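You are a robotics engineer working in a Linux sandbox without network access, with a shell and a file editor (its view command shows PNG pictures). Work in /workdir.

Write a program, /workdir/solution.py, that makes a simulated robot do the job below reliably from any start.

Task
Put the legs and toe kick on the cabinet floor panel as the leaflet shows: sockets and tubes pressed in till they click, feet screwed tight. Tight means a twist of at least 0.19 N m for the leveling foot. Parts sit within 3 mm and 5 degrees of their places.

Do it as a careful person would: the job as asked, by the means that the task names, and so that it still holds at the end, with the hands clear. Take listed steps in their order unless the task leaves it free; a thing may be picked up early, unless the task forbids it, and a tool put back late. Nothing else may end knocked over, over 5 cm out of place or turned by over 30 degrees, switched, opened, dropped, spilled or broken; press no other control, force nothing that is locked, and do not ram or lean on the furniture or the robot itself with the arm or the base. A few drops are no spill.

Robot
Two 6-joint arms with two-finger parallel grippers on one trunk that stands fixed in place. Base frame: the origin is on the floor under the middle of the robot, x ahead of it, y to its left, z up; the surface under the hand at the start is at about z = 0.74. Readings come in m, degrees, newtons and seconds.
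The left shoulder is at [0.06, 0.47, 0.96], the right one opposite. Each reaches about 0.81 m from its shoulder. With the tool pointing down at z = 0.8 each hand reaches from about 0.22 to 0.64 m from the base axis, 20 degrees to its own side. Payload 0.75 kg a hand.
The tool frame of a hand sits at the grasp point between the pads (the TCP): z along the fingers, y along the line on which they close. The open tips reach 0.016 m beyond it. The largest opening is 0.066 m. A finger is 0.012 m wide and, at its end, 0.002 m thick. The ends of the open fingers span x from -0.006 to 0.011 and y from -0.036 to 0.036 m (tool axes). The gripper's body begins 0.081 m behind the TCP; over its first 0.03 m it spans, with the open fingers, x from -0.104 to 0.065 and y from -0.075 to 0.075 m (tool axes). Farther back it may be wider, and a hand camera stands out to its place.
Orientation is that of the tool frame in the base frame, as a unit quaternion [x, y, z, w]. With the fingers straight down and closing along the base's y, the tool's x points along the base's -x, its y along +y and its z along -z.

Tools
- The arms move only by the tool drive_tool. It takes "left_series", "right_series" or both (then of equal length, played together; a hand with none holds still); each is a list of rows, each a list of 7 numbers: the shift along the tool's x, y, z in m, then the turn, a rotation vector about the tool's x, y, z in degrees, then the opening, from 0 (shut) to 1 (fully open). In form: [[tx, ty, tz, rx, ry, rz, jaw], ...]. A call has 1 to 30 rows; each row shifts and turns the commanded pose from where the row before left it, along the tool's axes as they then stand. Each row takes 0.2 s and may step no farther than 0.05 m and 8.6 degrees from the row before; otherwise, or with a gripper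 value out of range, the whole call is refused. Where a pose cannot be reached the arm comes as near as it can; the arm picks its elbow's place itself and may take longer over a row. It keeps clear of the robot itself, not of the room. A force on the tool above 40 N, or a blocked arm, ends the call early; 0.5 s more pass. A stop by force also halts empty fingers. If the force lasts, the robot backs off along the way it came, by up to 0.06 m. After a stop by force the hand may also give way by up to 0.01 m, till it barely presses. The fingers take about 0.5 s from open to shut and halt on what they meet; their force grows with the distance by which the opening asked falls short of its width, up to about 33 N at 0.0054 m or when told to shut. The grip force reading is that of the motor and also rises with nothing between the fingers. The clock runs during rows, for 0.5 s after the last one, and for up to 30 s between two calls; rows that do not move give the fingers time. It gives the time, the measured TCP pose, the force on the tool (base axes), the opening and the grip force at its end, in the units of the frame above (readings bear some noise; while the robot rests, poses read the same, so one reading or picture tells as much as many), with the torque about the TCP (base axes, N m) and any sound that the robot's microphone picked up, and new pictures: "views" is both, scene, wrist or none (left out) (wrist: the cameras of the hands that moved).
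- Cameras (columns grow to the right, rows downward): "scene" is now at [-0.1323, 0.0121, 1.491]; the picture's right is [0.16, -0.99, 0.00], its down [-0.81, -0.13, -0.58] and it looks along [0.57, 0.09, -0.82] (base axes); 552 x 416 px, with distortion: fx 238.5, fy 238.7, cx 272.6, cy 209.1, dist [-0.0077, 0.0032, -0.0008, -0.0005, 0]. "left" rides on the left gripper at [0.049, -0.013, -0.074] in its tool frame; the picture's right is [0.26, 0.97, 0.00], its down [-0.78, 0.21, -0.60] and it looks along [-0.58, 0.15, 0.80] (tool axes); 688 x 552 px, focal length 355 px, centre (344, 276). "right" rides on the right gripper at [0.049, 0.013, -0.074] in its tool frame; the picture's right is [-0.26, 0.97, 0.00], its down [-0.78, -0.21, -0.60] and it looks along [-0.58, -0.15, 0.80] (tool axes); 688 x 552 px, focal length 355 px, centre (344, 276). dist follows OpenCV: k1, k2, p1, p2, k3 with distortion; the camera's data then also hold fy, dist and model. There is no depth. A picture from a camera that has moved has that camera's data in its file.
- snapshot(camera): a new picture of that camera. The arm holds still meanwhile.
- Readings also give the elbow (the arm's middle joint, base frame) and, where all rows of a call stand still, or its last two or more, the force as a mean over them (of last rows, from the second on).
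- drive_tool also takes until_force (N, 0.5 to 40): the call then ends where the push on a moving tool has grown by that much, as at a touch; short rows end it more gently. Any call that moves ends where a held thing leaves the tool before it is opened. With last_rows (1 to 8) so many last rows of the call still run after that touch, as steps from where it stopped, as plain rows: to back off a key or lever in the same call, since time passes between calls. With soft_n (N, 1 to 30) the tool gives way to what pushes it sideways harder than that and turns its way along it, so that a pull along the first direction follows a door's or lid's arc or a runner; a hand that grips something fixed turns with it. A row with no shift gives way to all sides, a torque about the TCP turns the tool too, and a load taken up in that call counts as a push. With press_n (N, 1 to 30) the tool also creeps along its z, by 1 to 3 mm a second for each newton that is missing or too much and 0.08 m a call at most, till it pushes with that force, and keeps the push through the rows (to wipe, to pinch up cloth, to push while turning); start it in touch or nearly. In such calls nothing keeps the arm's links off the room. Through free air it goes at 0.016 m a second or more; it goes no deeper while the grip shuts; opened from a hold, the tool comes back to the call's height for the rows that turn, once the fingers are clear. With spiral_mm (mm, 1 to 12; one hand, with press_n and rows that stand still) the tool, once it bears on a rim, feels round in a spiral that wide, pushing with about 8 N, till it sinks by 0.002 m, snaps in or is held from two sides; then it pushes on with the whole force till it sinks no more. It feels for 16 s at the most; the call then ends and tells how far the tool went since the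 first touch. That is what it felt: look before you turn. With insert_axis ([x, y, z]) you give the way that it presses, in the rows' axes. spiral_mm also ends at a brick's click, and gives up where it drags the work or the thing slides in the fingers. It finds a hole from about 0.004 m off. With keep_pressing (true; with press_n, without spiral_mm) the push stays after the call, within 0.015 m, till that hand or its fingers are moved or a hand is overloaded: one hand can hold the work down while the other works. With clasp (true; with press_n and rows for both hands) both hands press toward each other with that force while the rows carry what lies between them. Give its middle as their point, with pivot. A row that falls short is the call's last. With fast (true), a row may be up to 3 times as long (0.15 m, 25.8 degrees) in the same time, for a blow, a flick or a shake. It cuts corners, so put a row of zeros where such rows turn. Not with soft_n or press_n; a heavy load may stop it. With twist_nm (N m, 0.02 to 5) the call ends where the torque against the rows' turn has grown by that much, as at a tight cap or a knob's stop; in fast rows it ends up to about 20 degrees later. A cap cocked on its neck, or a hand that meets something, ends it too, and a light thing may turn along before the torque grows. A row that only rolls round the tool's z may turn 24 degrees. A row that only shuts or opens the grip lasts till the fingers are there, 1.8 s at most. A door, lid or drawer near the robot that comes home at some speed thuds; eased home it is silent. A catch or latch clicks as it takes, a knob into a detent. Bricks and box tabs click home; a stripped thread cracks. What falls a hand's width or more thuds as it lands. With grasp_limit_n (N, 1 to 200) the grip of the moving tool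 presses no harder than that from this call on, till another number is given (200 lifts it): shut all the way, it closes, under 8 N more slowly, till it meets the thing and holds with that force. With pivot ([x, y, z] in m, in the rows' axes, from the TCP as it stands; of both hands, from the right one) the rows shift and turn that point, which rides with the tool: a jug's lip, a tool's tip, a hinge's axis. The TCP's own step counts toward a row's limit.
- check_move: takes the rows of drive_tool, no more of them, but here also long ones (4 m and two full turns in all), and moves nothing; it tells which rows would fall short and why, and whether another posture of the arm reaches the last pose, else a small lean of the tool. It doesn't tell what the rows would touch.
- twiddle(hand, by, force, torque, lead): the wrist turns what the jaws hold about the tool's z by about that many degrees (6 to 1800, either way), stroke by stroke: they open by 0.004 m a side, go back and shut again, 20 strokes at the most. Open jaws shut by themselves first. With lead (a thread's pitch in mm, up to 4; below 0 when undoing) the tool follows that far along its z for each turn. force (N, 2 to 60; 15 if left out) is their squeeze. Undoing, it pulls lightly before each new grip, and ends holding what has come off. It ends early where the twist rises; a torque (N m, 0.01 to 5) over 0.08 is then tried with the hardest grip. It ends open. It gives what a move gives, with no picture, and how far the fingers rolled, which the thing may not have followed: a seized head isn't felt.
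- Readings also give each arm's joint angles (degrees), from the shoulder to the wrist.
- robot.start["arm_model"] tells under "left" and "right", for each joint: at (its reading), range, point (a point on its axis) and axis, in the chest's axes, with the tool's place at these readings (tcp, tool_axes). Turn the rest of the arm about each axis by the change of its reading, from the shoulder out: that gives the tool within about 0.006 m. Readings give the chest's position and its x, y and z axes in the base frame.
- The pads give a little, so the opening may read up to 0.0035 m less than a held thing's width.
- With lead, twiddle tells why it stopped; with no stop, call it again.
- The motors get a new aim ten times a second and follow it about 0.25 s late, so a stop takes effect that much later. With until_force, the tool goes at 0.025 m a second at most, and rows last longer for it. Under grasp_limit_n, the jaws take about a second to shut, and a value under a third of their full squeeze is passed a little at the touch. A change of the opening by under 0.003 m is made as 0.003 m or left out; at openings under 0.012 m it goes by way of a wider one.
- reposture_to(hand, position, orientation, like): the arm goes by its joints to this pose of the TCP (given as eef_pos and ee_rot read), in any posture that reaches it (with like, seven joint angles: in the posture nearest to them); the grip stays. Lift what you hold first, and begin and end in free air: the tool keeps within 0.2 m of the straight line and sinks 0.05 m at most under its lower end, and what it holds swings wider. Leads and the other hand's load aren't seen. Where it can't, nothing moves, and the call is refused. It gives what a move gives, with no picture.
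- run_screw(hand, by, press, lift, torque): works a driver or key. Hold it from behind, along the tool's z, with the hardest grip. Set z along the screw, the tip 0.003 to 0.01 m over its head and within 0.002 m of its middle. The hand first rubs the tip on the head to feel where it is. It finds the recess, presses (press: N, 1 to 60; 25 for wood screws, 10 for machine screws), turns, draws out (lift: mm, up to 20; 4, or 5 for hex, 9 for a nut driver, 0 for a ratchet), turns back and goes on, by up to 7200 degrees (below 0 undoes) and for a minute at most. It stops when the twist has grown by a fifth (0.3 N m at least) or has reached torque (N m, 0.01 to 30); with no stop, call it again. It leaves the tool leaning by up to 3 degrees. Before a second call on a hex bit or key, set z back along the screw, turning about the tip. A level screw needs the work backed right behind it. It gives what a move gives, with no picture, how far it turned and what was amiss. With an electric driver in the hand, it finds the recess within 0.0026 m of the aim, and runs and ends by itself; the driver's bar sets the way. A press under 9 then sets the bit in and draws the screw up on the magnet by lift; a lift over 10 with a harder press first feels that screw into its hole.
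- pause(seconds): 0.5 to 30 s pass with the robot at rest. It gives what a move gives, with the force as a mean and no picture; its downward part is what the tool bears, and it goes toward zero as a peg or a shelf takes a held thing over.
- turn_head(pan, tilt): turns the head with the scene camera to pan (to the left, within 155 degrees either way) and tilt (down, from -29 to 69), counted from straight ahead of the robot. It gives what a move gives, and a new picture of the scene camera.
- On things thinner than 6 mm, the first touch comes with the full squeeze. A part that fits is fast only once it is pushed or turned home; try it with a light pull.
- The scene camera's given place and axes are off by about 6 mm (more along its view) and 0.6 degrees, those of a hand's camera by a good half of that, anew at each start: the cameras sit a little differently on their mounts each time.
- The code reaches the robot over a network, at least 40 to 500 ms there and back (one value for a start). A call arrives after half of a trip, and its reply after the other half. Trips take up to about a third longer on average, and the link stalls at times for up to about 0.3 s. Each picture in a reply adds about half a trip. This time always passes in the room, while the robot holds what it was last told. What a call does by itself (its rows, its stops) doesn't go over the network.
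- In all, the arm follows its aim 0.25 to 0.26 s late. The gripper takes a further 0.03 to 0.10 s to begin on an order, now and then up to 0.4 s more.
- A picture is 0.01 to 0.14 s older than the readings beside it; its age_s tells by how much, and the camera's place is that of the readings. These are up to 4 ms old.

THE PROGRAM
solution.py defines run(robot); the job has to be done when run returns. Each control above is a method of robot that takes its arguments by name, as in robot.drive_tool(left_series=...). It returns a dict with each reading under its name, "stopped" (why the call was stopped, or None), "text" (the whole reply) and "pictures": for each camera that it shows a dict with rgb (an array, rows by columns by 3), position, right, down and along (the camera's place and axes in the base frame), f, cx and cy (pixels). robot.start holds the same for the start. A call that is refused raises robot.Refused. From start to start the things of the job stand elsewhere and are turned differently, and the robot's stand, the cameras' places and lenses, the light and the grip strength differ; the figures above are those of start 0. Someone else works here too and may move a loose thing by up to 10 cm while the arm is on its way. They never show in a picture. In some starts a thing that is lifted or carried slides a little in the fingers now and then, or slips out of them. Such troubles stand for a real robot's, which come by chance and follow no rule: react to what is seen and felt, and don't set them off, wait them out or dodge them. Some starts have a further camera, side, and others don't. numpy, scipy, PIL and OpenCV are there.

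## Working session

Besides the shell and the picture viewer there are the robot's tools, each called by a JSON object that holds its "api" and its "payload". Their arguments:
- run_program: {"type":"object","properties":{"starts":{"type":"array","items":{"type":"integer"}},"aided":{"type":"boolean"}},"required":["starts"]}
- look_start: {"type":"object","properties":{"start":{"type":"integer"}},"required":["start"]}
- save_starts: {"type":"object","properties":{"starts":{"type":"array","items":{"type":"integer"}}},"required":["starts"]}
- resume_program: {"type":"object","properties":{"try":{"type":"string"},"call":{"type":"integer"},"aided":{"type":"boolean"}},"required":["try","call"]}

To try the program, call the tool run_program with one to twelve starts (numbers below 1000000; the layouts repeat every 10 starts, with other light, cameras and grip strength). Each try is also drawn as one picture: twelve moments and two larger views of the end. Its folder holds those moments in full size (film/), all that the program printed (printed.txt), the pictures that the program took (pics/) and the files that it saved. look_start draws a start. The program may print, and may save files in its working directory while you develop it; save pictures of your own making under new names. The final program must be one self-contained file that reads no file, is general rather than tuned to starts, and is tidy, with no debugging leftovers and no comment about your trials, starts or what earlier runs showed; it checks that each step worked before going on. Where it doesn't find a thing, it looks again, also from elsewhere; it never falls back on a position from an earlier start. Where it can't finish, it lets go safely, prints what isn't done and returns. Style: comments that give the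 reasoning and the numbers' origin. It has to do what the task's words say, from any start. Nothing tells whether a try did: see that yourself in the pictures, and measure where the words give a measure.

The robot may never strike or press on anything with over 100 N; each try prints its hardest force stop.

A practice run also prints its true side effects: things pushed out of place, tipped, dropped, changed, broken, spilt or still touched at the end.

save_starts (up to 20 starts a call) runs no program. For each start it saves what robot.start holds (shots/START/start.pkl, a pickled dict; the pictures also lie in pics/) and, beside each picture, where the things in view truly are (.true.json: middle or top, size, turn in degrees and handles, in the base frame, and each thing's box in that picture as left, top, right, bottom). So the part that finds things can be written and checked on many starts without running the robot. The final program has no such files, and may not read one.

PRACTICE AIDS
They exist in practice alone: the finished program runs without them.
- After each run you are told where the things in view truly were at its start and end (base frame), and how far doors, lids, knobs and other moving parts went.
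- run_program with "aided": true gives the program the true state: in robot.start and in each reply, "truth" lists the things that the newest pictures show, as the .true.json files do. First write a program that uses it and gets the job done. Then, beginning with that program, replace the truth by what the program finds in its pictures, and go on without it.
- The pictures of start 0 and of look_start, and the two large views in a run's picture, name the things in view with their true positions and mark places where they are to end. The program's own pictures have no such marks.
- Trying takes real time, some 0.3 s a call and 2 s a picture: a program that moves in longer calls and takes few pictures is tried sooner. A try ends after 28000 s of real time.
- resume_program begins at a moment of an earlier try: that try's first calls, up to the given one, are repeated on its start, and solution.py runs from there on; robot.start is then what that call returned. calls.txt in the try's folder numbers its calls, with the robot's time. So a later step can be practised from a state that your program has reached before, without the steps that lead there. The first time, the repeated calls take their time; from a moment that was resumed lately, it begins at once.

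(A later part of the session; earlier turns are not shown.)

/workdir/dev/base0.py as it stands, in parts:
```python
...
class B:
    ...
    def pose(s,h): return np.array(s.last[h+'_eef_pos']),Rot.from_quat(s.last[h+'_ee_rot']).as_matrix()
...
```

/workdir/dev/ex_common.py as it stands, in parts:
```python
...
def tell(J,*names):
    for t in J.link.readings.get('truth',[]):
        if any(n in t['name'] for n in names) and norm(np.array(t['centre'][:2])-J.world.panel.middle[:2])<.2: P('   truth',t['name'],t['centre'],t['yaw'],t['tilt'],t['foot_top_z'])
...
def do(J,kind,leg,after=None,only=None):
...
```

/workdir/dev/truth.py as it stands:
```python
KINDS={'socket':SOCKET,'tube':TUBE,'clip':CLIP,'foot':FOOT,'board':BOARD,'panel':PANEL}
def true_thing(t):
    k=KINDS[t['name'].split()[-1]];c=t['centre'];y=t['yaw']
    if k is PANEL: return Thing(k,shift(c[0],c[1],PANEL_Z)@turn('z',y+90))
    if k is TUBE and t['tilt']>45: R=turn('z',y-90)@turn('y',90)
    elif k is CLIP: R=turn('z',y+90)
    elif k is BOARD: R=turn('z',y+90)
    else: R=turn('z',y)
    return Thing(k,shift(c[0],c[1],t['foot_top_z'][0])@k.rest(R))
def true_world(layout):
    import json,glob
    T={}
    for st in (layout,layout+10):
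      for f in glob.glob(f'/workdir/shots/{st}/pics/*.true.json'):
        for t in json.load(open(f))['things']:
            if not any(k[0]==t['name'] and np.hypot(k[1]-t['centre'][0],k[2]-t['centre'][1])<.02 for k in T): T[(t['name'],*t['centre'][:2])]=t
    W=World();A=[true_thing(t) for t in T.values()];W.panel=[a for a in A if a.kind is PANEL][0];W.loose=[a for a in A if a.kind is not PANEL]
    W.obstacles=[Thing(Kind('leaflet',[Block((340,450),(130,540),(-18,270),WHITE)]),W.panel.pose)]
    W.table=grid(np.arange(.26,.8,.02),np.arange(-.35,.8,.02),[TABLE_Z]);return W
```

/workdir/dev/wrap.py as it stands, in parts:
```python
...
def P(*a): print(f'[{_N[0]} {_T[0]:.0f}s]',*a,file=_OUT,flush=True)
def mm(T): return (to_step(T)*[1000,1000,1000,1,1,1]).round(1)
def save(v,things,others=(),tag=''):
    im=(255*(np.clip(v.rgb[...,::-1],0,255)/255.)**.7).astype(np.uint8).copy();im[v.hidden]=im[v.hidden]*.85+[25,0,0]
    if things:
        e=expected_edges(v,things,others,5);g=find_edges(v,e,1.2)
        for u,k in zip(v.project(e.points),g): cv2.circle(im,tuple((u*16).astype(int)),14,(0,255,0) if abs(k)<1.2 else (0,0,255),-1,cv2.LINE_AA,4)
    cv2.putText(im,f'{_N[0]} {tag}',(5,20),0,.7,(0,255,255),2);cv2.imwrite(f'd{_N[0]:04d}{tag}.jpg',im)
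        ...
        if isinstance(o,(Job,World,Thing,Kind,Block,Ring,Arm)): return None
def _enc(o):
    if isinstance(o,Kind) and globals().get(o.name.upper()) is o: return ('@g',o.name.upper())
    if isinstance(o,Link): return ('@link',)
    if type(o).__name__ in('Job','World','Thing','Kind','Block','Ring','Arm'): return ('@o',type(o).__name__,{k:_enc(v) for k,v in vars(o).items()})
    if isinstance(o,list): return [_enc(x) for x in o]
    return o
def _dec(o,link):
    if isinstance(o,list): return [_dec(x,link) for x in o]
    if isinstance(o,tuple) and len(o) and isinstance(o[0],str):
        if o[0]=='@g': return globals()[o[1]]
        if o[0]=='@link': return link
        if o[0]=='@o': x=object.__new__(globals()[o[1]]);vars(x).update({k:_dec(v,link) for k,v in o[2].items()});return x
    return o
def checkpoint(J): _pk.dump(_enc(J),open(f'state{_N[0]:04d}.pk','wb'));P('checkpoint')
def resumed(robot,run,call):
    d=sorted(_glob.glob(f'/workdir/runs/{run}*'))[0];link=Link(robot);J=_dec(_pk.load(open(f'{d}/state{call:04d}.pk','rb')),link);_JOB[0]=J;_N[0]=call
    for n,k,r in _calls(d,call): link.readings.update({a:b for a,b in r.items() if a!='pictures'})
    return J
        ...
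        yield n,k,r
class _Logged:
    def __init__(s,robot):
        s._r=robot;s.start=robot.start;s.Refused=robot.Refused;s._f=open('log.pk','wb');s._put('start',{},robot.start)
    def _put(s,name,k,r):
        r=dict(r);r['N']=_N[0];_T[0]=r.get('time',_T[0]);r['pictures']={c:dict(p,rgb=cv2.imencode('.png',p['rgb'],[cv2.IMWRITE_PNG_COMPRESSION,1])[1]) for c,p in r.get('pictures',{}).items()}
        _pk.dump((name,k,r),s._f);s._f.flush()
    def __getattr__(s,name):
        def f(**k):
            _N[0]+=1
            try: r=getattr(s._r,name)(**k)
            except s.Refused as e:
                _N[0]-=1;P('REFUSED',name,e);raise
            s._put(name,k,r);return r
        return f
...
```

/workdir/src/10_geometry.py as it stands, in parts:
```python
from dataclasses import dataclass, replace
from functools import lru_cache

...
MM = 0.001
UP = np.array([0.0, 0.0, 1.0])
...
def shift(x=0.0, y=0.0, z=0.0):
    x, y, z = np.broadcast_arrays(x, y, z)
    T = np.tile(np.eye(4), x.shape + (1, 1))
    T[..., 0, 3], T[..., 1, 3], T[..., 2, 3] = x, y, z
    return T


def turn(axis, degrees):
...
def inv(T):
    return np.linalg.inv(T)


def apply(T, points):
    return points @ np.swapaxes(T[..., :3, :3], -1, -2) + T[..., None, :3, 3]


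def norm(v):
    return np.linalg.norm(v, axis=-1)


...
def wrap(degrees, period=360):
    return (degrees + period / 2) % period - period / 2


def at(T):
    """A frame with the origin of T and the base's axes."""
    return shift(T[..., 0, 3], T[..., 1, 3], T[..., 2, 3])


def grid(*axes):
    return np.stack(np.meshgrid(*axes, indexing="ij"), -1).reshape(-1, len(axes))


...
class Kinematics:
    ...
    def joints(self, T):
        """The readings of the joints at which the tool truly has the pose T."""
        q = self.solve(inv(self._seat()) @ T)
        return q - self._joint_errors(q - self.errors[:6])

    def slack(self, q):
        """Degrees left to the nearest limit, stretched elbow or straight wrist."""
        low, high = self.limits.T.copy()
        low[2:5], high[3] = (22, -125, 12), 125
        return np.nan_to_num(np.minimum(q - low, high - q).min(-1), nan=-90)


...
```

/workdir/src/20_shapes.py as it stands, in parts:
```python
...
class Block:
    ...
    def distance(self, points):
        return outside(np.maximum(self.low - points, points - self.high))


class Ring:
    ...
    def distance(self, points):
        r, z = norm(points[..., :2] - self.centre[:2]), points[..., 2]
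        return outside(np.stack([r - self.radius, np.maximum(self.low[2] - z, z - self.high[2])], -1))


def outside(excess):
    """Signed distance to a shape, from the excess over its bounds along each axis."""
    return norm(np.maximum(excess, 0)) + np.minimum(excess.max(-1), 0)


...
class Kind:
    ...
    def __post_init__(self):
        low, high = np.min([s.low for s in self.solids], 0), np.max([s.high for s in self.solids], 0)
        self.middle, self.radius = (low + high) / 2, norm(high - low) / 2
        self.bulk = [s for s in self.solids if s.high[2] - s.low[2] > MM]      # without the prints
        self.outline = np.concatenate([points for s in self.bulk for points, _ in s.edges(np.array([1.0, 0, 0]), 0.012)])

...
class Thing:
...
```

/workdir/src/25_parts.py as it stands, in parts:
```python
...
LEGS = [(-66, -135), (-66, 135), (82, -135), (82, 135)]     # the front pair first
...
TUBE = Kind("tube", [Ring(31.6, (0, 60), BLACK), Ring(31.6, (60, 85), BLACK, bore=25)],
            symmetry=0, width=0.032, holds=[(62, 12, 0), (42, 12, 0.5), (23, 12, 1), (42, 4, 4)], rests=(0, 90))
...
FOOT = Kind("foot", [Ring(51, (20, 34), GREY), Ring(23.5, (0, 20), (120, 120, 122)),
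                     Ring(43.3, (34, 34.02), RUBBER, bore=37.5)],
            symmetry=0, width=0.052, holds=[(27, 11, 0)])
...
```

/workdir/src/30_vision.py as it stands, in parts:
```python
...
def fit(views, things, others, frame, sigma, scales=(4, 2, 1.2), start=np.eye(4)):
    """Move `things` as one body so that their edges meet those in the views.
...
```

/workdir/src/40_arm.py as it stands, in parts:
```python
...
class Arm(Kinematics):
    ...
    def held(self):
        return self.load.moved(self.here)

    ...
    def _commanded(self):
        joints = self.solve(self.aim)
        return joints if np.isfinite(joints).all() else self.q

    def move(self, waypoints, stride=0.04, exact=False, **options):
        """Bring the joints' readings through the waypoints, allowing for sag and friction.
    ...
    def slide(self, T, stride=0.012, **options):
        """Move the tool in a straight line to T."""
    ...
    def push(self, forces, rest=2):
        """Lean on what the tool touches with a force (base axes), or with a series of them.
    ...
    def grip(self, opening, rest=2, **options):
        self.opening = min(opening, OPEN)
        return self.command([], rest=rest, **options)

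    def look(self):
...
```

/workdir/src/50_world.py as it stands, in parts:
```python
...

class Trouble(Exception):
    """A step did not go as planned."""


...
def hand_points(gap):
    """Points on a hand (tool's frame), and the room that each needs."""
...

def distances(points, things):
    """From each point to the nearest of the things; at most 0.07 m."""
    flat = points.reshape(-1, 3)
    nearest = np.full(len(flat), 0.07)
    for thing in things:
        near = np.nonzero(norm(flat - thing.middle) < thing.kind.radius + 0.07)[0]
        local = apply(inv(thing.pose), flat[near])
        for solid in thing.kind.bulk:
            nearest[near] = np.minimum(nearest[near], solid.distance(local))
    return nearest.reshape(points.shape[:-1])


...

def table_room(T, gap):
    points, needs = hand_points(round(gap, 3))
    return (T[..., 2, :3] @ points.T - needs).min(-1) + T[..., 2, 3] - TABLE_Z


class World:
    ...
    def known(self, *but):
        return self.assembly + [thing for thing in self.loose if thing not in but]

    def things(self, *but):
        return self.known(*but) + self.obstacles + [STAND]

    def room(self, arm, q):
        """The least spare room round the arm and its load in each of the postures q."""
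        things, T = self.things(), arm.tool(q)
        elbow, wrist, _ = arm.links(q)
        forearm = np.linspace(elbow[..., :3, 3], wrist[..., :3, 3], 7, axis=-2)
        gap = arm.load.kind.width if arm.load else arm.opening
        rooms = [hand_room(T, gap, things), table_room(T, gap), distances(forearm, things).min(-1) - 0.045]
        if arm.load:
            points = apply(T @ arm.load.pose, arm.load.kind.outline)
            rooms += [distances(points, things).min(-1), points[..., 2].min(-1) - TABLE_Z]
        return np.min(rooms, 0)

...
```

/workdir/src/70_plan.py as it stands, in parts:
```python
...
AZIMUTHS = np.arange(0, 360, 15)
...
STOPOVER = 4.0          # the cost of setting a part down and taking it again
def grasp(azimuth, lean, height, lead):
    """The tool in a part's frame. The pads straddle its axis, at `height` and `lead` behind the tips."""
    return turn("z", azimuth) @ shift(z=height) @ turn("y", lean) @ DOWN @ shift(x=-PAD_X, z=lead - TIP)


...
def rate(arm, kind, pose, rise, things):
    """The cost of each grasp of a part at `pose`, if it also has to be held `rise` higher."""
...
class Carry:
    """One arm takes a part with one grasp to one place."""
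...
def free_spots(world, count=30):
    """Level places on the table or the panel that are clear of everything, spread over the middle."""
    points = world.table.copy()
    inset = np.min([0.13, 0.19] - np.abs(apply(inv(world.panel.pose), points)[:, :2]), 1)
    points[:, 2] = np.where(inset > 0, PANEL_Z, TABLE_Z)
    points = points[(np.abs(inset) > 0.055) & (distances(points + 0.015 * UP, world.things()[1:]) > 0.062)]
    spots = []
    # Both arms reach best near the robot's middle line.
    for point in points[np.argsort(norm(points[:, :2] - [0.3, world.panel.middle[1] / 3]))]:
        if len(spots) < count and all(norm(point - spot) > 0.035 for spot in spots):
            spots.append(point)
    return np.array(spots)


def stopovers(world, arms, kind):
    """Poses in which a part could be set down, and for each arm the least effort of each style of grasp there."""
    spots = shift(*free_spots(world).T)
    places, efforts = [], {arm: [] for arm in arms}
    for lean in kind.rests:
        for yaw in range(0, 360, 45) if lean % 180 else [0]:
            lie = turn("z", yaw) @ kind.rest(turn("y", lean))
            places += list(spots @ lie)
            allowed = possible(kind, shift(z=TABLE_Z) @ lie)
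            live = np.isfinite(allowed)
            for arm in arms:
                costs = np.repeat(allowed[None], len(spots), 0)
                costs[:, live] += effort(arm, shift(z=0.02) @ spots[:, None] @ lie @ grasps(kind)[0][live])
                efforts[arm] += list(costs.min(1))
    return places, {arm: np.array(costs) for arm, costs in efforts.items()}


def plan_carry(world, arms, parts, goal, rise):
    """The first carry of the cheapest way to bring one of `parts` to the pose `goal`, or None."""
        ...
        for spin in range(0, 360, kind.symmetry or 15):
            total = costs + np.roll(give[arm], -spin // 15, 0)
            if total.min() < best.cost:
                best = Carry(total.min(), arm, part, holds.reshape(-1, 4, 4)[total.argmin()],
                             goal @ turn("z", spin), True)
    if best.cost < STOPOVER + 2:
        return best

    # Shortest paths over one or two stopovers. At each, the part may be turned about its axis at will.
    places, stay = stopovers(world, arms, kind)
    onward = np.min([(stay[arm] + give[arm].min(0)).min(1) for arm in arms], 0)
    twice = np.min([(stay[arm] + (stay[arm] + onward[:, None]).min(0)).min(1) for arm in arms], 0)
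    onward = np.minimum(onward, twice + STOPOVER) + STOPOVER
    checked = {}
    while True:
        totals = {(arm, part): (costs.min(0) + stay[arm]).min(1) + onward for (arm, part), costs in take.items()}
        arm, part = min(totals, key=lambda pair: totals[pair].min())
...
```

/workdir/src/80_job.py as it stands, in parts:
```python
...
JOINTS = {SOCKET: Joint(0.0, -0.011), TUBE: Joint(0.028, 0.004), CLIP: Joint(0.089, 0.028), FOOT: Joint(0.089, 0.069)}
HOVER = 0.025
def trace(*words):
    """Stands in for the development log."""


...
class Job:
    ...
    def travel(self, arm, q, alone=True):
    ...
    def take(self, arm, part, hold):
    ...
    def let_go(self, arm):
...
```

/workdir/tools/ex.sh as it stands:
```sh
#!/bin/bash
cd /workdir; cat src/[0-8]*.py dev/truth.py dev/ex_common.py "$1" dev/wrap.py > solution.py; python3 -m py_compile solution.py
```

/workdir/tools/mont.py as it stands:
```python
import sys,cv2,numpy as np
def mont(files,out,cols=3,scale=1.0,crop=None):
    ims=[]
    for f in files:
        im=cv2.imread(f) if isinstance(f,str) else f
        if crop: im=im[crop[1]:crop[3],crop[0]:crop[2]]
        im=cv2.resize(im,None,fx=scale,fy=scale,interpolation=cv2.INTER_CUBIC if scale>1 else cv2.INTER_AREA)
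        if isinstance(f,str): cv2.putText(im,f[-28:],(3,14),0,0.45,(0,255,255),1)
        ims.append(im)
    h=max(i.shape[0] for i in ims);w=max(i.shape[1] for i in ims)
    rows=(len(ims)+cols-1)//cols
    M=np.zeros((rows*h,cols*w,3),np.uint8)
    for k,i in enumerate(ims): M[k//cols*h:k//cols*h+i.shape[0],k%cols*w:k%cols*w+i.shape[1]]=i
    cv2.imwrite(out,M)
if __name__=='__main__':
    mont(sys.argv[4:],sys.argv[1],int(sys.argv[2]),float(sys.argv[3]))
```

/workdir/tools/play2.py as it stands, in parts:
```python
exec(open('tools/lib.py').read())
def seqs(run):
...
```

```bash
cd /workdir; cut -c1-420 runs/012_start4/out.txt | grep -v checkpoint
```

```text
[119 280s] refound [0.317, -0.077, 0.755] 1.0
[119 280s] == tube 3 right cost 10.6 False tilts 0.0 0.0
[122 293s] take tube share 0.09 n 18 [ 7.  -8.2 -0.5  0.   0.  -1.2]
[122 293s] the tube is not where it was
[126 304s] refound [0.484, -0.152, 0.756] 61.0
[126 304s] == tube 3 right cost 10.8 False tilts 20.0 20.0
[128 311s] take tube share 0.98 n 185 [ 3.9 -0.7 -2.  -0.   0.1  0.1]
[130 316s] at grasp [-1.1 -0.3  0.9  0.1  0.2  0.1] [2.3 0.6 6.9]
[134 322s] held tube share 0.79 n 122 [ 1.2  0.2 -0.5  0.8  1.6 -0.3]
[136 326s] down [ 0.5 -1.7  0.1 -0.  -0.1 -0.5] [-0.9 -4.4  3.9]
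[138 330s] == tube 3 right cost 11.4 False tilts 40.0 50.0
[140 347s] take tube share 0.92 n 178 [ 2.4 -0.7 -2.8 -0.1 -0.   0.2]
[143 354s] at grasp [ 1.4 -0.1  1.1 -0.   0.4  0.2] [1.  1.5 2. ]
[147 363s] held tube share 0.96 n 150 [-2.7  0.1  0.9  0.7 -1.3  0.3]
[149 367s] down [-0.  -0.3  0.  -0.  -0.2 -0.2] [1.2 0.7 2.5]
[151 371s] == tube 3 left cost 0.0 True tilts 0.0 0.0
[155 388s] take tube share 0.88 n 118 [ 0.  -0.4  0.1 -0.1 -0.2 -0. ]
[157 393s] at grasp [ 0.3 -0.2  0.9  0.1  0.1  0.1] [ 1.3 -0.1  2.6]
[161 398s] held tube share 0.75 n 66 [ 0.7  0.4 -0.9  0.6 -0.6  0.1]
[161 398s] seat  share 0.91 n 143 [ 0.4 -0.9  0.5 -0.  -0.  -0.4]
[165 405s] over [-1.7 -0.1  1.6  0.   0.   0. ]
[166 406s] wiggle 0 [ 3.9 -0.   1.6  0.   0.   0. ] [-2.1 -0.3  1. ]
[167 408s] wiggle 1.8 [ 1.1  0.9 -3.7  0.   0.   0. ] [ 0.7 -0.5  3. ]
[168 412s] wiggle 3 [-0.5  1.9 -9.7  0.   0.   0. ] [ 3.2 -0.5  2.6]
[169 414s] push 10 [ 3.5  3.2  6.1  1.2 -0.9 -0. ] [ 1.7 -0.5  5. ]   None
[170 416s] push 16 [ 2.8  3.1  0.9  1.3 -0.7  0.2] [ 5.  -0.9 14.1]    None
[171 417s] push 22 [ 1.9  1.6 -0.5  1.  -0.4  0.4] [ 2.6 -1.2 23.1]    snap None
[175 424s] after  share 0.80 n 47 [ 0.5  0.2 -0.5 -0.   0.2 -0. ]
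[175 424s]    truth cabinet floor panel [0.418, 0.224, 0.749] -92.0 0 [0.74, 0.758]
[175 424s]    truth leg tube [0.504, 0.357, 0.806] -168.0 1 [0.763, 0.849]
[175 424s] == tube 1 right cost 10.5 False tilts 20.0 20.0
[178 436s] take tube share 0.82 n 162 [ 0.9  0.4 -1.6  0.   0.   0.6]
[181 441s] at grasp [ 0.6  0.7  0.2 -0.1  0.1  0.2] [-1.2 -2.2  2.3]
[185 447s] held tube share 0.84 n 129 [-0.1 -0.3  1.  -0.8  0.1  0. ]
[187 451s] down [ 1.5  0.9  0.5 -0.3  0.1 -0.2] [0.3 0.1 3.4]
[189 455s] == tube 1 right cost 10.8 False tilts 20.0 20.0
[191 460s] take tube share 0.85 n 163 [ 0.  -1.3 -2.9 -0.   0.   0.3]
[193 464s] at grasp [ 0.8  0.3  0.9 -0.1  0.1  0.2] [0.8 0.5 1.3]
[197 470s] held tube share 0.84 n 127 [ 2.4  0.1  0.8  0.2  1.5 -0.1]
[199 474s] down [-0.5  0.2  0.  -0.2  0.   0.2] [-4.2 -7.6 11.1]
[201 478s] == tube 1 right cost 9.9 False tilts 10.0 10.0
[203 482s] take tube share 0.94 n 176 [-0.5  0.7 -1.9  0.1  0.1  1. ]
[206 488s] at grasp [ 1.3 -1.2  1.   0.2  0.1 -0.4] [ 2.9  3.9 -2.3]
[210 493s] held tube share 0.97 n 162 [ 1.   0.  -1.3  0.   0.8 -0. ]
[212 497s] down [ 0.7  0.4  0.4 -0.1 -0.1  0.2] [-2.9 -5.7  2.6]
[214 501s] == tube 1 right cost 10.3 False tilts 10.0 10.0
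[216 527s] take tube share 0.99 n 184 [-0.9 -0.5 -2.2 -0.   0.   0.4]
[218 532s] at grasp [-0.7 -0.   0.8 -0.  -0.1 -0.1] [2.3 1.4 5.5]
[222 537s] held tube share 0.91 n 153 [ 1.4  0.1 -0.5  1.   1.3 -0.3]
[224 541s] down [ 0.5 -0.1 -1.7  0.2  0.3 -0.1] [ 1.4 -0.5  7.9]
[226 545s] == tube 1 right cost 9.9 False tilts 10.0 10.0
[228 548s] take tube share 0.96 n 179 [ 1.1 -0.1 -1.7  0.1  0.1  0.2]
[231 554s] at grasp [ 0.6  0.6  1.5  0.1  0.2 -0.2] [-0.5 -3.3  0.9]
[235 560s] held tube share 0.90 n 152 [ 0.7 -0.4  0.8 -1.1  0.9  0.3]
[237 564s] down [ 1.2 -1.2 -0.6 -0.1 -0.   0.3] [-3.5 -8.1  5.6]
[239 568s] == clip 1 left cost 0.0 True tilts 0.0 0.0
[242 579s] take clip share 0.57 n 138 [-1.8  0.5  0.5  0.1 -0.2 -1.1]
[245 585s] at grasp [-1.2  0.7  1.3 -0.3 -0.3 -0.2] [-4.4 -1.2  1.3]
[249 591s] held clip share 0.50 n 223 [ 0.1  0.2  0.6 -0.5 -0.4  0.4]
[249 591s] seat  share 0.92 n 341 [-0.5  0.5  0.2 -0.   0.1  0.2]
[253 598s] over [-0.6  0.2  3.3  0.   0.   0. ]
[254 599s] wiggle 0 [ 0.6  0.2 -0.9  0.   0.   0. ] [1.4 0.4 2.1]
[255 601s] wiggle 1.8 [-1.9  1.  -4.   0.   0.   0. ] [ 0.2 -0.8  1.8]
[256 605s] wiggle 3 [-5.6  0.4 -9.2  0.   0.   0. ] [-1.8  0.   0.9]
[257 607s] None [-4.9 -0.3 21.3 -0.   0.   0. ] [ 0.  -1.5  2.8]
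[258 609s] None [-3.5 -0.9  6.5 -0.1  0.1  0.1] [ 0.6 -0.3  3. ]
[259 610s] None [-2.8 -2.4  0.9  0.2  0.   0. ] [-2.   0.8 11.2]
[262 615s] after  share 0.79 n 232 [-2.7 -2.7  1.1  0.3 -0.5  0.5]
[262 615s]    truth cabinet floor panel [0.418, 0.224, 0.749] -92.0 0 [0.74, 0.758]
[262 615s]    truth toe kick clip [0.345, 0.359, 0.803] -90.0 0 [0.786, 0.82]
[262 615s] == foot 3 left cost 1.3 True tilts 20.0 20.0
[264 620s] take foot share 0.76 n 239 [ 1.7  1.1  0.5 -0.   0.   0. ]
[267 626s] at grasp [ 0.7 -0.2  0.7  0.2  0.2 -0.4] [ 4.9 -6.7 -1.5]
[271 633s] held foot share 0.80 n 377 [-1.1 -0.  -0.5  0.2  0.2 -0. ]
[271 633s] seat  share 0.87 n 191 [ 0.8 -0.7  1.6 -0.1 -0.1 -0.1]
[273 637s] over [ 0.4 -0.6  7.   0.   0.   0. ]
[274 638s] wiggle 0 [ 1.9 -0.4 -0.2  0.   0.   0. ] [ 0.5 -1.4  5.4]
[275 640s] wiggle 1.8 [ 2.3 -0.4 -0.4  0.   0.   0. ] [-1.6  0.7  7.7]
[276 644s] wiggle 3 [ 2.7 -0.5 -0.5  0.   0.   0. ] [ 0.3  0.  10.7]
[277 648s] wiggled [ 2.5 -0.8 -0.4  0.   0.   0. ] [ 0.3 -1.   8.5]
[281 652s] held foot share 0.81 n 379 [-0.   0.   0.  -0.  -0.6 -0. ]
[281 652s] seat  share 0.88 n 193 [-0.9  0.5  0.2 -0.  -0.   0.1]
[283 656s] over [ 0.1 -0.7  6.2  0.   0.   0. ]
[284 657s] wiggle 0 [-0.6  0.4 -1.4  0.   0.   0. ] [1.1 0.1 2.7]
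[285 659s] wiggle 1.8 [-1.1  0.5 -3.4  0.   0.   0. ] [ 2.8 -0.7  2.7]
[286 663s] wiggle 3 [-1.9  0.6 -6.6  0.   0.   0. ] [ 4.4 -0.4  6.1]
[287 665s] [ 1.3  1.2 13.3  0.1 -0.4 -0.1] [ 3.8 -0.9  9.6]
[288 682s] [  4.    0.9  15.6  -3.2  -7.3 -23.5] [-1.5  0.3  0.3] 0.0659 the twist at the wrist rose to the torque asked for stops so far: 1, the hardest at 42 N fingers rolled: 25.0 strokes: 2 stopped: the twist at the wrist rose to the torque asked for
[289 682s]    truth cabinet floor panel [0.418, 0.224, 0.749] -92.0 0 [0.74, 0.758]
[289 682s]    truth leveling foot [0.502, 0.356, 0.858] 92.0 1 [0.84, 0.875]
[290 717s] [-6.  19.7  5.   6.   2.4 14.3] [-0.4 -0.5 -0.9] 0.0659 the twist at the wrist rose to the torque asked for stops so far: 1, the hardest at 42 N fingers rolled: 199.0 strokes: 4 stopped: the twist at the wrist rose to the torque asked for
[291 717s]    truth cabinet floor panel [0.415, 0.227, 0.749] -91.0 0 [0.74, 0.758]
[291 717s]    truth leveling foot [0.496, 0.347, 0.859] -110.0 8 [0.838, 0.879]
[292 744s] [ -5.2  14.5   0.3  -0.3  -4.4 -15.6] [-0.9  0.1 -0.7] 0.0659 the twist at the wrist rose to the torque asked for stops so far: 1, the hardest at 42 N fingers rolled: 32.0 strokes: 2 stopped: the twist at the wrist rose to the torque asked for
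[293 744s]    truth cabinet floor panel [0.415, 0.227, 0.749] -91.0 0 [0.74, 0.758]
[293 744s]    truth leveling foot [0.495, 0.344, 0.859] -141.0 9 [0.837, 0.882]
[296 748s] after  share 0.06 n 18 [-1.5  0.8 -0.  -0.2 -0.2  0. ]
[296 748s]    truth cabinet floor panel [0.415, 0.227, 0.749] -91.0 0 [0.74, 0.758]
[296 748s]    truth leveling foot [0.495, 0.344, 0.859] -141.0 9 [0.837, 0.882]
[296 748s] real 510 cpu 64
```

```bash
cd /workdir; python3 - <<'E'
p='src/70_plan.py';s=open(p).read()
a=s.index('    # Shortest paths over one')
s=s[:a]+'''    # The cheapest route over one or two stopovers, where a part may be turned about its
    # axis at will. Checking for room is slow, so only the route in the lead is checked.
    places, stay = stopovers(world, arms, kind)
    sources = list(take)
    first = np.array([take[source].min(0) for source in sources])
    movers = [arms.index(arm) for arm, _ in sources]
    last = np.array([give[arm].min(0) for arm in arms])[:, None]
    checked = {}
    while True:
        direct = (stay + last).min(2)
        relay = stay + (stay + direct.min(0)[:, None]).min(1, keepdims=True) + STOPOVER
        onward = np.minimum(direct, relay.min(2))
        totals = first[:, None] + stay[movers] + onward.min(0)[:, None] + STOPOVER
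        source, index, style = np.unravel_index(totals.argmin(), totals.shape)
        if totals.min() >= best.cost:
            return best if best.arm else None
        taker = onward[:, index].argmin()
        route = [(movers[source], index), (taker, index)]
        if onward[taker, index] < direct[taker, index]:
            second = (stay[taker, :, relay[taker, index].argmin()] + direct.min(0)).argmin()
            route += [(taker, second), (direct[:, second].argmin(), second)]
        stop = next((stop for stop in route if stop not in checked), None)
        if stop is None:
            break
        checked[stop] = rate(arms[stop[0]], kind, places[stop[1]], 0.03, world.things())
        stay[stop] = checked[stop].min(0)
    arm, part = sources[source]
    before, after = take[arm, part][:, style].argmin(), checked[route[0]][:, style].argmin()
    return Carry(totals.min(), arm, part, holds[before, style],
                 places[index] @ turn("z", AZIMUTHS[after] - AZIMUTHS[before]), False)
'''
s=s.replace("    return places, {arm: np.array(costs) for arm, costs in efforts.items()}","    return places, np.array([efforts[arm] for arm in arms])")
open(p,'w').write(s)
E
cat > tools/st.py <<'E'
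exec(open('tools/lib.py').read())
exec(open('dev/truth.py').read())
_w=open('dev/wrap.py').read();_N=[0];_JOB=[None]
import pickle as _pk,glob as _glob
exec(_w[_w.index('def mm('):_w.index('def save(')]);exec(_w[_w.index('def _enc('):_w.index('class _Logged')])
class _R: start={}
def state(run,call): return resumed(_R,run,call)
E
cat > tools/p2.py <<'E'
exec(open('tools/st.py').read())
import cProfile,pstats
for call in (126,175,201,214):
    J=state('012',call);W=J.world;j=JOINTS[TUBE];goal=W.panel.pose@shift(*np.array(LEGS[1])*MM,j.home);t=time.time()
    pr=cProfile.Profile();pr.enable()
    c=plan_carry(W,J.arms,[p for p in W.loose if p.kind is TUBE],goal,j.entry-j.home+HOVER);pr.disable()
    print(call,c.arm.side,c.cost,c.final,c.part.middle,c.place[:3,3],c.place[:3,2],time.time()-t)
pstats.Stats(pr).sort_stats('cumtime').print_stats(12)
E
python3 tools/p2.py | cut -c1-150
```

```text
126 left 11.161124113744643 False [ 0.317  -0.077   0.7558] [0.46   0.4275 0.7558] [0. 1. 0.] 15.221548318862915
175 right 11.981566554631009 False [ 0.26   -0.17    0.7558] [ 0.3501 -0.1401  0.7558] [-0.7071  0.7071  0.    ] 3.8535897731781006
201 right 11.403586969544229 False [ 0.28   -0.15    0.7558] [ 0.36   -0.1125  0.7558] [0. 1. 0.] 4.170472860336304
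214 right 11.313422363977441 False [ 0.3    -0.03    0.7558] [ 0.28   -0.2325  0.7558] [0. 1. 0.] 40.691794633865356
         509139 function calls in 40.691 seconds

   Ordered by: cumulative time
   List reduced from 168 to 12 due to restriction <12>

   ncalls  tottime  percall  cumtime  percall filename:lineno(function)
        1    0.048    0.048   40.691   40.691 /workdir/src/70_plan.py:107(plan_carry)
       81    0.035    0.000   40.374    0.498 /workdir/src/70_plan.py:53(rate)
       78    0.011    0.000   39.870    0.511 /workdir/src/70_plan.py:35(access)
      156    0.190    0.001   39.847    0.255 /workdir/src/50_world.py:39(hand_room)
      157    6.271    0.040   39.207    0.250 /workdir/src/50_world.py:27(distances)
    30577   24.348    0.001   24.348    0.001 {method 'reduce' of 'numpy.ufunc' objects}
    19655    0.057    0.000   17.864    0.001 /workdir/src/10_geometry.py:55(norm)
     8763    0.816    0.000   14.896    0.002 /workdir/src/20_shapes.py:90(outside)
     2825    2.260    0.001   13.330    0.005 /workdir/src/20_shapes.py:36(distance)
     8763    0.014    0.000    9.536    0.001 {method 'max' of 'numpy.ndarray' objects}
```

```bash
cd /workdir; python3 - <<'E'
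p='src/10_geometry.py';s=open(p).read()
s=s.replace("    return np.linalg.norm(v, axis=-1)","    return np.sqrt(np.einsum(\"...i,...i\", v, v))");open(p,'w').write(s)
p='src/20_shapes.py';s=open(p).read()
s=s.replace("np.minimum(excess.max(-1), 0)","np.minimum(reduce(np.maximum, excess.T), 0)")
s=s.replace("        self.bulk =","        self.corners = grid(*zip(low, high))\n        self.bulk =");open(p,'w').write(s)
p='src/10_geometry.py';s=open(p).read()
s=s.replace("import lru_cache","import lru_cache, reduce");open(p,'w').write(s)
p='src/50_world.py';s=open(p).read()
a=s.index('def distances');b=s.index('def table_room')
s=s[:a]+'''def clearance(points, radii, things):
    """The least room between each set of balls and the things, up to AMPLE."""
    flat, radii = points.reshape(-1, 3), np.broadcast_to(radii, points.shape[:-1]).ravel()
    room = np.full(len(flat), AMPLE)
    lows, highs = np.ascontiguousarray(flat.T) - (radii + AMPLE), np.ascontiguousarray(flat.T) + (radii + AMPLE)
    least, most = lows.min(1), highs.max(1)
    for thing in things:
        corners = apply(thing.pose, thing.kind.corners)
        low, high = corners.min(0), corners.max(0)
        if np.all(least < high) and np.all(most > low):
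            near = np.nonzero(np.all((lows < high[:, None]) & (highs > low[:, None]), 0))[0]
            local = apply(inv(thing.pose), flat[near])
            for solid in thing.kind.bulk:
                room[near] = np.minimum(room[near], solid.distance(local) - radii[near])
    return room.reshape(points.shape[:-1]).min(-1)


def hand_room(T, gap, things):
    """The least spare room round a hand at each of the poses T."""
    points, needs = hand_points(round(gap, 3))
    return clearance(apply(T, points), needs, things)


'''+s[b:]
s=s.replace('class Trouble','AMPLE = 0.016           # more room than this is as good as any\n\n\nclass Trouble')
s=s.replace("distances(forearm, things).min(-1) - 0.045","clearance(forearm, 0.045, things)").replace("distances(points, things).min(-1)","clearance(points, 0, things)")
open(p,'w').write(s)
p='src/70_plan.py';s=open(p).read()
s=s.replace("(distances(points + 0.015 * UP, world.things()[1:]) > 0.062)","(clearance(points[:, None] + 0.015 * UP, 0.062, world.things()[1:]) > 0)")
open(p,'w').write(s)
p='dev/wrap.py';s=open(p).read()
s=s.replace("vars(x).update({k:_dec(v,link) for k,v in o[2].items()});return x","vars(x).update({k:_dec(v,link) for k,v in o[2].items()});o[1]=='Kind' and x.__post_init__();return x");open(p,'w').write(s)
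E
python3 tools/p2.py | cut -c1-150
```

```text
126 left 11.161124113744641 False [ 0.317  -0.077   0.7558] [0.46   0.4275 0.7558] [0. 1. 0.] 1.7922089099884033
175 right 11.981566554631009 False [ 0.26   -0.17    0.7558] [ 0.3501 -0.1401  0.7558] [-0.7071  0.7071  0.    ] 0.7038545608520508
201 right 11.403586969544229 False [ 0.28   -0.15    0.7558] [ 0.36   -0.1125  0.7558] [0. 1. 0.] 0.7271261215209961
214 right 11.313422363977441 False [ 0.3    -0.03    0.7558] [ 0.28   -0.2325  0.7558] [0. 1. 0.] 3.6761507987976074
         389424 function calls in 3.675 seconds

   Ordered by: cumulative time
   List reduced from 176 to 12 due to restriction <12>

   ncalls  tottime  percall  cumtime  percall filename:lineno(function)
        1    0.073    0.073    3.675    3.675 /workdir/src/70_plan.py:107(plan_carry)
       81    0.038    0.000    3.340    0.041 /workdir/src/70_plan.py:53(rate)
       78    0.008    0.000    2.839    0.036 /workdir/src/70_plan.py:35(access)
      156    0.058    0.000    2.818    0.018 /workdir/src/50_world.py:47(hand_room)
      157    1.223    0.008    2.327    0.015 /workdir/src/50_world.py:30(clearance)
     4600    0.499    0.000    0.510    0.000 /workdir/src/10_geometry.py:51(apply)
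      180    0.015    0.000    0.447    0.002 /workdir/src/10_geometry.py:182(joints)
       99    0.004    0.000    0.323    0.003 /workdir/src/70_plan.py:26(effort)
      180    0.006    0.000    0.256    0.001 /workdir/src/10_geometry.py:152(_joint_errors)
     3808    0.084    0.000    0.252    0.000 /workdir/src/20_shapes.py:85(distance)
      180    0.016    0.000    0.250    0.001 /workdir/src/10_geometry.py:138(levers)
    14793    0.245    0.000    0.245    0.000 {method 'reduce' of 'numpy.ufunc' objects}
```

```bash
cd /workdir; cat > dev/ex9.py <<'E'
def tq(J,A): return np.array(J.link.readings[A.side+'_wrist_torque'])
def arc(J,A,axis,lean):
    phi=np.arange(360,-360,-5.);T=axis@grasp(phi,lean,.027,.011)@shift(x=.0015);q=A.joints(T)
    ok=(A.slack(q)>8)&(hand_room(T,.066,J.world.things())>0);ok[1:]&=np.abs(np.diff(q,axis=0)).max(1)<20
    lab,n=ndimage.label(ok);k=np.argmax([np.sum(lab==i+1) for i in range(n)])+1
    return T[lab==k]
def stroke(J,A,T,limit,drop=.001):
    A.slide(T[0],.02,exact=True);e=mm(inv(T[0])@A.here);A.grip(0,rest=1,grasp_limit_n=limit);J.link.heard=''
    h=A.here;g=A.gap;t0=tq(J,A)
    path=A.joints(shift(z=-np.linspace(drop,drop+.003*len(T)/72,len(T)))@T);path=path-A.joints(T[0])+A.q
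    st=A.move(path[4::4],exact=True);P('stroke',limit,len(T)*5,'at',e,'gap',g,J.link.readings[A.side+'_grasp_force'],'tq',t0,tq(J,A),A.force,'lag',(A._commanded()-A.q)[5].round(2),mm(inv(T[-1])@A.here),st,J.link.heard)
    A.grip(.064,rest=1,grasp_limit_n=200);v=A.look();tell(J,'foot','tube')
    return v
def foot(J,A,goal):
    A.push(-4*UP);z=A.held.pose[2,3];P('entered',z,mm(inv(goal)@A.held.pose),A.force);J.let_go(A);checkpoint(J)
    axis=shift(*goal[:2,3],z);T=arc(J,A,axis,0);P(len(T));A.opening=.064
    J.travel(A,A.joints(shift(z=.04)@T[0]));drop=0
    for i,(limit,n) in enumerate([(8,60)]*6+[(12,13),(16,13),(22,13),(200,13),(200,13)]):
        t=shift(z=-drop)@T[:n+1];v=stroke(J,A,t,limit)
        th=Thing(FOOT,shift(z=-drop)@axis);f=fit([v],[th],J.world.known(),th.pose,[.002,.002,.003,1,1,.1],(8,4,2,1.2));trace('foot','',v,th,f,th.pose)
        axis=at(f.move@th.pose);T=arc(J,A,axis,0);P(axis[:3,3]);A.move(A.joints(T[:n+1][::-4]));checkpoint(J)
def run(robot):
    J=resumed(robot,'012',175);W=J.world
    do(J,FOOT,3,foot);checkpoint(J)
E
tools/ex.sh dev/ex9.py
```

```text
(no output)
```

{"api": "resume_program", "payload": {"try": "012_start4", "call": 175, "aided": true}}

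```text
start 4: the program ran to its end; ended at 685 s after 96 calls; force stops 0; side effects: none; picture: runs/013_start4/film.png
truly, at the start (base frame, m): cabinet floor panel middle [0.419, 0.224, 0.749], turned -91.0 degrees; toe kick clip middle [0.584, 0.487, 0.757], turned 70.0 degrees; toe kick clip middle [0.476, 0.654, 0.757], turned -71.0 degrees; toe kick board middle [0.659, 0.174, 0.789], turned 88.0 degrees; leg socket middle [0.294, 0.499, 0.759], turned 173.0 degrees; leg tube middle [0.317, -0.077, 0.755], turned 1.0 degrees; leveling foot middle [0.438, -0.028, 0.757], turned 90.0 degrees; leg socket middle [0.385, 0.468, 0.759], turned 170.0 degrees; leg tube middle [0.567, -0.157, 0.755], turned 52.0 degrees; leveling foot middle [0.375, -0.191, 0.757], turned -173.0 degrees; leg socket middle [0.492, 0.5, 0.759], turned 173.0 degrees; leg tube middle [0.398, -0.106, 0.755], turned 71.0 degrees; leveling foot middle [0.574, -0.244, 0.757], turned -3.0 degrees; leg socket middle [0.367, 0.686, 0.759], turned 164.0 degrees; leg tube middle [0.391, -0.293, 0.755], turned -84.0 degrees; leveling foot middle [0.673, -0.181, 0.757], turned 78.0 degrees
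truly, at the end (base frame, m): cabinet floor panel middle [0.435, 0.22, 0.749], turned -96.0 degrees; toe kick clip middle [0.584, 0.487, 0.757], turned 70.0 degrees; toe kick clip middle [0.476, 0.654, 0.757], turned -71.0 degrees; toe kick board middle [0.659, 0.174, 0.789], turned 88.0 degrees; leg socket middle [0.384, 0.362, 0.767], turned 174.0 degrees; leg tube middle [0.55, 0.334, 0.817], turned 177.0 degrees; leveling foot middle [0.56, 0.324, 0.854], turned 100.0 degrees; leg socket middle [0.541, 0.344, 0.78], turned 163.0 degrees; leg tube middle [0.567, -0.157, 0.755], turned 52.0 degrees; leveling foot middle [0.375, -0.191, 0.757], turned -173.0 degrees; leg socket middle [0.51, 0.069, 0.777], turned 87.0 degrees; leg tube middle [0.484, -0.152, 0.756], turned 61.0 degrees; leveling foot middle [0.574, -0.244, 0.757], turned -3.0 degrees; leg socket middle [0.355, 0.093, 0.767], turned 84.0 degrees; leg tube middle [0.257, -0.167, 0.756], turned -135.0 degrees; leveling foot middle [0.673, -0.181, 0.757], turned 78.0 degrees
```

```bash
cd /workdir; cut -c1-250 runs/013_start4/out.txt | grep -v checkpoint
```

```text
[175 424s] == foot 3 left cost 1.3 True tilts 20.0 20.0
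[177 428s] take foot share 0.78 n 252 [ 1.3  0.8  0.5  0.   0.1 -0. ]
[179 433s] at grasp [ 1.1  0.1  0.9 -0.1  0.2  0.1] [-6.   6.8  1.3]
[183 440s] held foot share 0.80 n 361 [ 2.6 -0.   0.1  0.1 -0.6  0. ]
[183 440s] seat  share 0.89 n 194 [-1.   0.6  1.1 -0.1 -0.1  0. ]
[186 445s] over [-0.  -0.4  4.2  0.   0.   0. ]
[187 446s] wiggle 0 [-0.9  0.7 -2.9  0.   0.   0. ] [ 1.2 -0.2  1.5]
[188 448s] wiggle 1.8 [-1.5  0.6 -7.3  0.   0.   0. ] [ 1.7 -0.1  5.6]
[189 449s] entered 0.8407463630968828 [ 1.1  0.9 12.7  0.1 -0.4  0.3] [-0.9  0.5  7.3]
[191 454s] 67
[196 474s] stroke 8 305 at [ 0.8 -0.1 -2.3 -0.1 -0.1 -0.2] gap 0.0512 8.9 tq [0.14 0.03 0.02] [0.   0.09 0.12] [ 7.5 -1.7 -0.1] lag 0.26 [ 2.1  0.8  1.8 -0.1  0.1 -0.4] None   
[198 476s]    truth leg tube [0.504, 0.357, 0.806] -168.0 0 [0.763, 0.848]
[198 476s]    truth leveling foot [0.504, 0.357, 0.855] 178.0 0 [0.838, 0.872]
[198 476s] foot  share 0.85 n 415 [ 1.9  0.2 -1.9  0.3  0.2  0. ]
[198 476s] [0.5045 0.3575 0.8389]
[204 502s] stroke 8 305 at [-0.3  0.4  0.4 -0.2  0.  -0.1] gap 0.0509 5.7 tq [ 0.05  0.08 -0.06] [ 0.1  -0.07  0.07] [-0.8  0.1  1. ] lag 0.02 [-1.5  0.4  2.9 -0.  -0.1  0.3] None   
[206 503s]    truth leg tube [0.504, 0.357, 0.806] -168.0 1 [0.763, 0.849]
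[206 503s]    truth leveling foot [0.505, 0.357, 0.853] -122.0 1 [0.835, 0.87]
[206 503s] foot  share 0.86 n 425 [ 0.4 -0.1 -2.5  0.3  0.3  0. ]
[206 503s] [0.505  0.3574 0.8364]
[212 529s] stroke 8 305 at [-0.6 -0.2  0.6 -0.1 -0.2 -0.3] gap 0.0515 7.6 tq [-0.02  0.04 -0.02] [ 0.   -0.14  0.06] [-0.2  0.6  0.9] lag -0.21 [-0.3  0.9  3.   0.3  0.   0.2] None   
[214 530s]    truth leg tube [0.504, 0.357, 0.806] -168.0 1 [0.763, 0.849]
[214 530s]    truth leveling foot [0.505, 0.356, 0.85] -63.0 1 [0.833, 0.867]
[214 530s] foot  share 0.84 n 410 [ 0.   0.  -2.7  0.5  0.2  0. ]
[214 530s] [0.505  0.3575 0.8337]
[220 556s] stroke 8 305 at [ 1.3 -0.4 -0.6 -0.1 -0.1  0.2] gap 0.0512 9.0 tq [-0.01 -0.07 -0.01] [-0.2  -0.13  0.08] [ 3.9 -0.5  0.1] lag 0.19 [ 1.   2.2  2.3 -0.2  0.4  0.2] None   
[222 558s]    truth leg tube [0.506, 0.356, 0.806] -168.0 1 [0.763, 0.849]
[222 558s]    truth leveling foot [0.507, 0.356, 0.848] 2.0 1 [0.83, 0.866]
[222 558s] foot  share 0.81 n 389 [ 2.  -0.8 -1.9  0.5  0.9  0. ]
[222 558s] [0.507  0.3566 0.8318]
[228 584s] stroke 8 305 at [-1.3  0.   1.9 -0.2 -0.3  0. ] gap 0.0512 6.9 tq [ 0.04  0.01 -0.03] [-0.02  0.07  0.34] [ 4.1 -2.1  0.7] lag 0.61 [-1.9  0.   5.   0.1 -0.1 -0.4] None   
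[230 585s]    truth leg tube [0.507, 0.356, 0.806] -169.0 2 [0.763, 0.849]
[230 585s]    truth leveling foot [0.508, 0.356, 0.846] 118.0 2 [0.828, 0.864]
[230 585s] foot  share 0.82 n 406 [ 0.5  0.5 -2.1  0.3  1.1  0. ]
[230 585s] [0.5075 0.3571 0.8297]
[235 604s] stroke 8 305 at [-0.2  0.4  0.5  0.  -0.   0. ] gap 0.0512 6.2 tq [0.05 0.05 0.  ] [ 0.01 -0.18 -0.01] [-2.7 -0.1 -1.1] lag 0.0 [ -9.   11.   -1.4  -1.3   0.2 134. ] stopped in row 12 (left hand): the held thing left the tool; the commande
[237 605s]    truth leg tube [0.509, 0.361, 0.807] -169.0 3 [0.764, 0.851]
[237 605s]    truth leveling foot [0.51, 0.364, 0.847] 118.0 3 [0.828, 0.866]
[237 605s] foot  share 0.22 n 103 [ 1.  -1.8  7.   1.4 -2.1  0. ]
[237 605s] [0.5085 0.3553 0.8367]
[243 632s] stroke 12 70 at [ 1.8  0.  -2.3  0.1  0.6  0.2] gap 0.0 21.0 tq [ 0.01 -0.04 -0.04] [ 0.04 -0.07  0.  ] [-7.1  0.   0.1] lag 0.43 [ 0.6 -1.5  0.1 -0.1  0.1 -4.9] None  
[245 634s]    truth leg tube [0.55, 0.334, 0.817] -180.0 21 [0.769, 0.865]
[245 634s]    truth leveling foot [0.561, 0.324, 0.854] 103.0 21 [0.825, 0.883]
[245 634s] foot  share 0.02 n 7 [ 1.6  1.3 -0.8 -0.   0.3 -0. ]
[245 634s] [0.5101 0.3566 0.8359]
[249 645s] stroke 16 70 at [ 0.2  1.4 -0.8  0.   0.   0. ] gap 0.0 21.5 tq [-0.01  0.   -0.03] [-0.01  0.05  0.08] [-2.   0.4 -0.7] lag 0.34 [ 0.9 -1.3  1.6  0.   0.2 -5. ] None  
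[251 647s]    truth leg tube [0.551, 0.334, 0.817] 178.0 21 [0.769, 0.865]
[251 647s]    truth leveling foot [0.561, 0.324, 0.854] 101.0 21 [0.825, 0.883]
[251 647s] foot  share 0.02 n 11 [ 2.2  2.4 -0.4 -0.2  0.4  0. ]
[251 647s] [0.5123 0.3591 0.8355]
[255 657s] stroke 22 70 at [-0.6 -0.2  0.9 -0.  -0.1  0. ] gap 0.0 21.5 tq [ 0.02  0.05 -0.04] [ 0.   -0.05  0.03] [-4.8  0.3  0.2] lag 0.35 [ 1.5 -0.3  1.7  0.5  0.1 -4.9] None  
[257 659s]    truth leg tube [0.55, 0.334, 0.817] 177.0 21 [0.769, 0.865]
[257 659s]    truth leveling foot [0.56, 0.325, 0.854] 100.0 21 [0.825, 0.883]
[257 659s] foot  share 0.03 n 15 [ 1.5  1.8 -3.4 -0.4  0.1  0. ]
[257 659s] [0.5138 0.3609 0.832 ]
[261 668s] stroke 200 70 at [-1.2 -0.   2.1  0.1 -0.5 -0.2] gap 0.0 25.9 tq [-0.01  0.05 -0.06] [ 0.02 -0.08  0.06] [-6.2  1.   1.1] lag 0.29 [-1.2 -1.3  0.4  0.1 -0.1 -5.1] None  
[263 670s]    truth leg tube [0.55, 0.334, 0.817] 177.0 21 [0.769, 0.865]
[263 670s]    truth leveling foot [0.56, 0.324, 0.854] 100.0 21 [0.825, 0.883]
[263 670s] foot  share 0.03 n 12 [ 1.1  1.9 -3.3 -0.3  0.1 -0. ]
[263 670s] [0.5149 0.3627 0.8288]
[267 679s] stroke 200 70 at [ 0.7 -0.3 -0.8 -0.  -0.1 -0.4] gap 0.0 25.7 tq [-0.01  0.08  0.  ] [-0.01  0.05  0.06] [-1.8  0.9  1.5] lag 0.47 [ 1.3 -1.7  2.3  0.   0.1 -5.3] None  
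[269 681s]    truth leg tube [0.55, 0.334, 0.817] 177.0 21 [0.769, 0.865]
[269 681s]    truth leveling foot [0.56, 0.324, 0.854] 100.0 21 [0.825, 0.883]
[269 681s] foot  share 0.02 n 9 [ 1.8  0.5 -1.2 -0.3  0.2 -0. ]
[269 681s] [0.5167 0.3632 0.8275]
[271 684s] after  share 0.06 n 22 [ 1.  -1.8  0.1  0.3  0.2 -0. ]
[271 684s]    truth cabinet floor panel [0.435, 0.22, 0.749] -96.0 0 [0.74, 0.758]
[271 684s]    truth leveling foot [0.56, 0.324, 0.854] 100.0 21 [0.825, 0.883]
[271 684s] real 297 cpu 4
```

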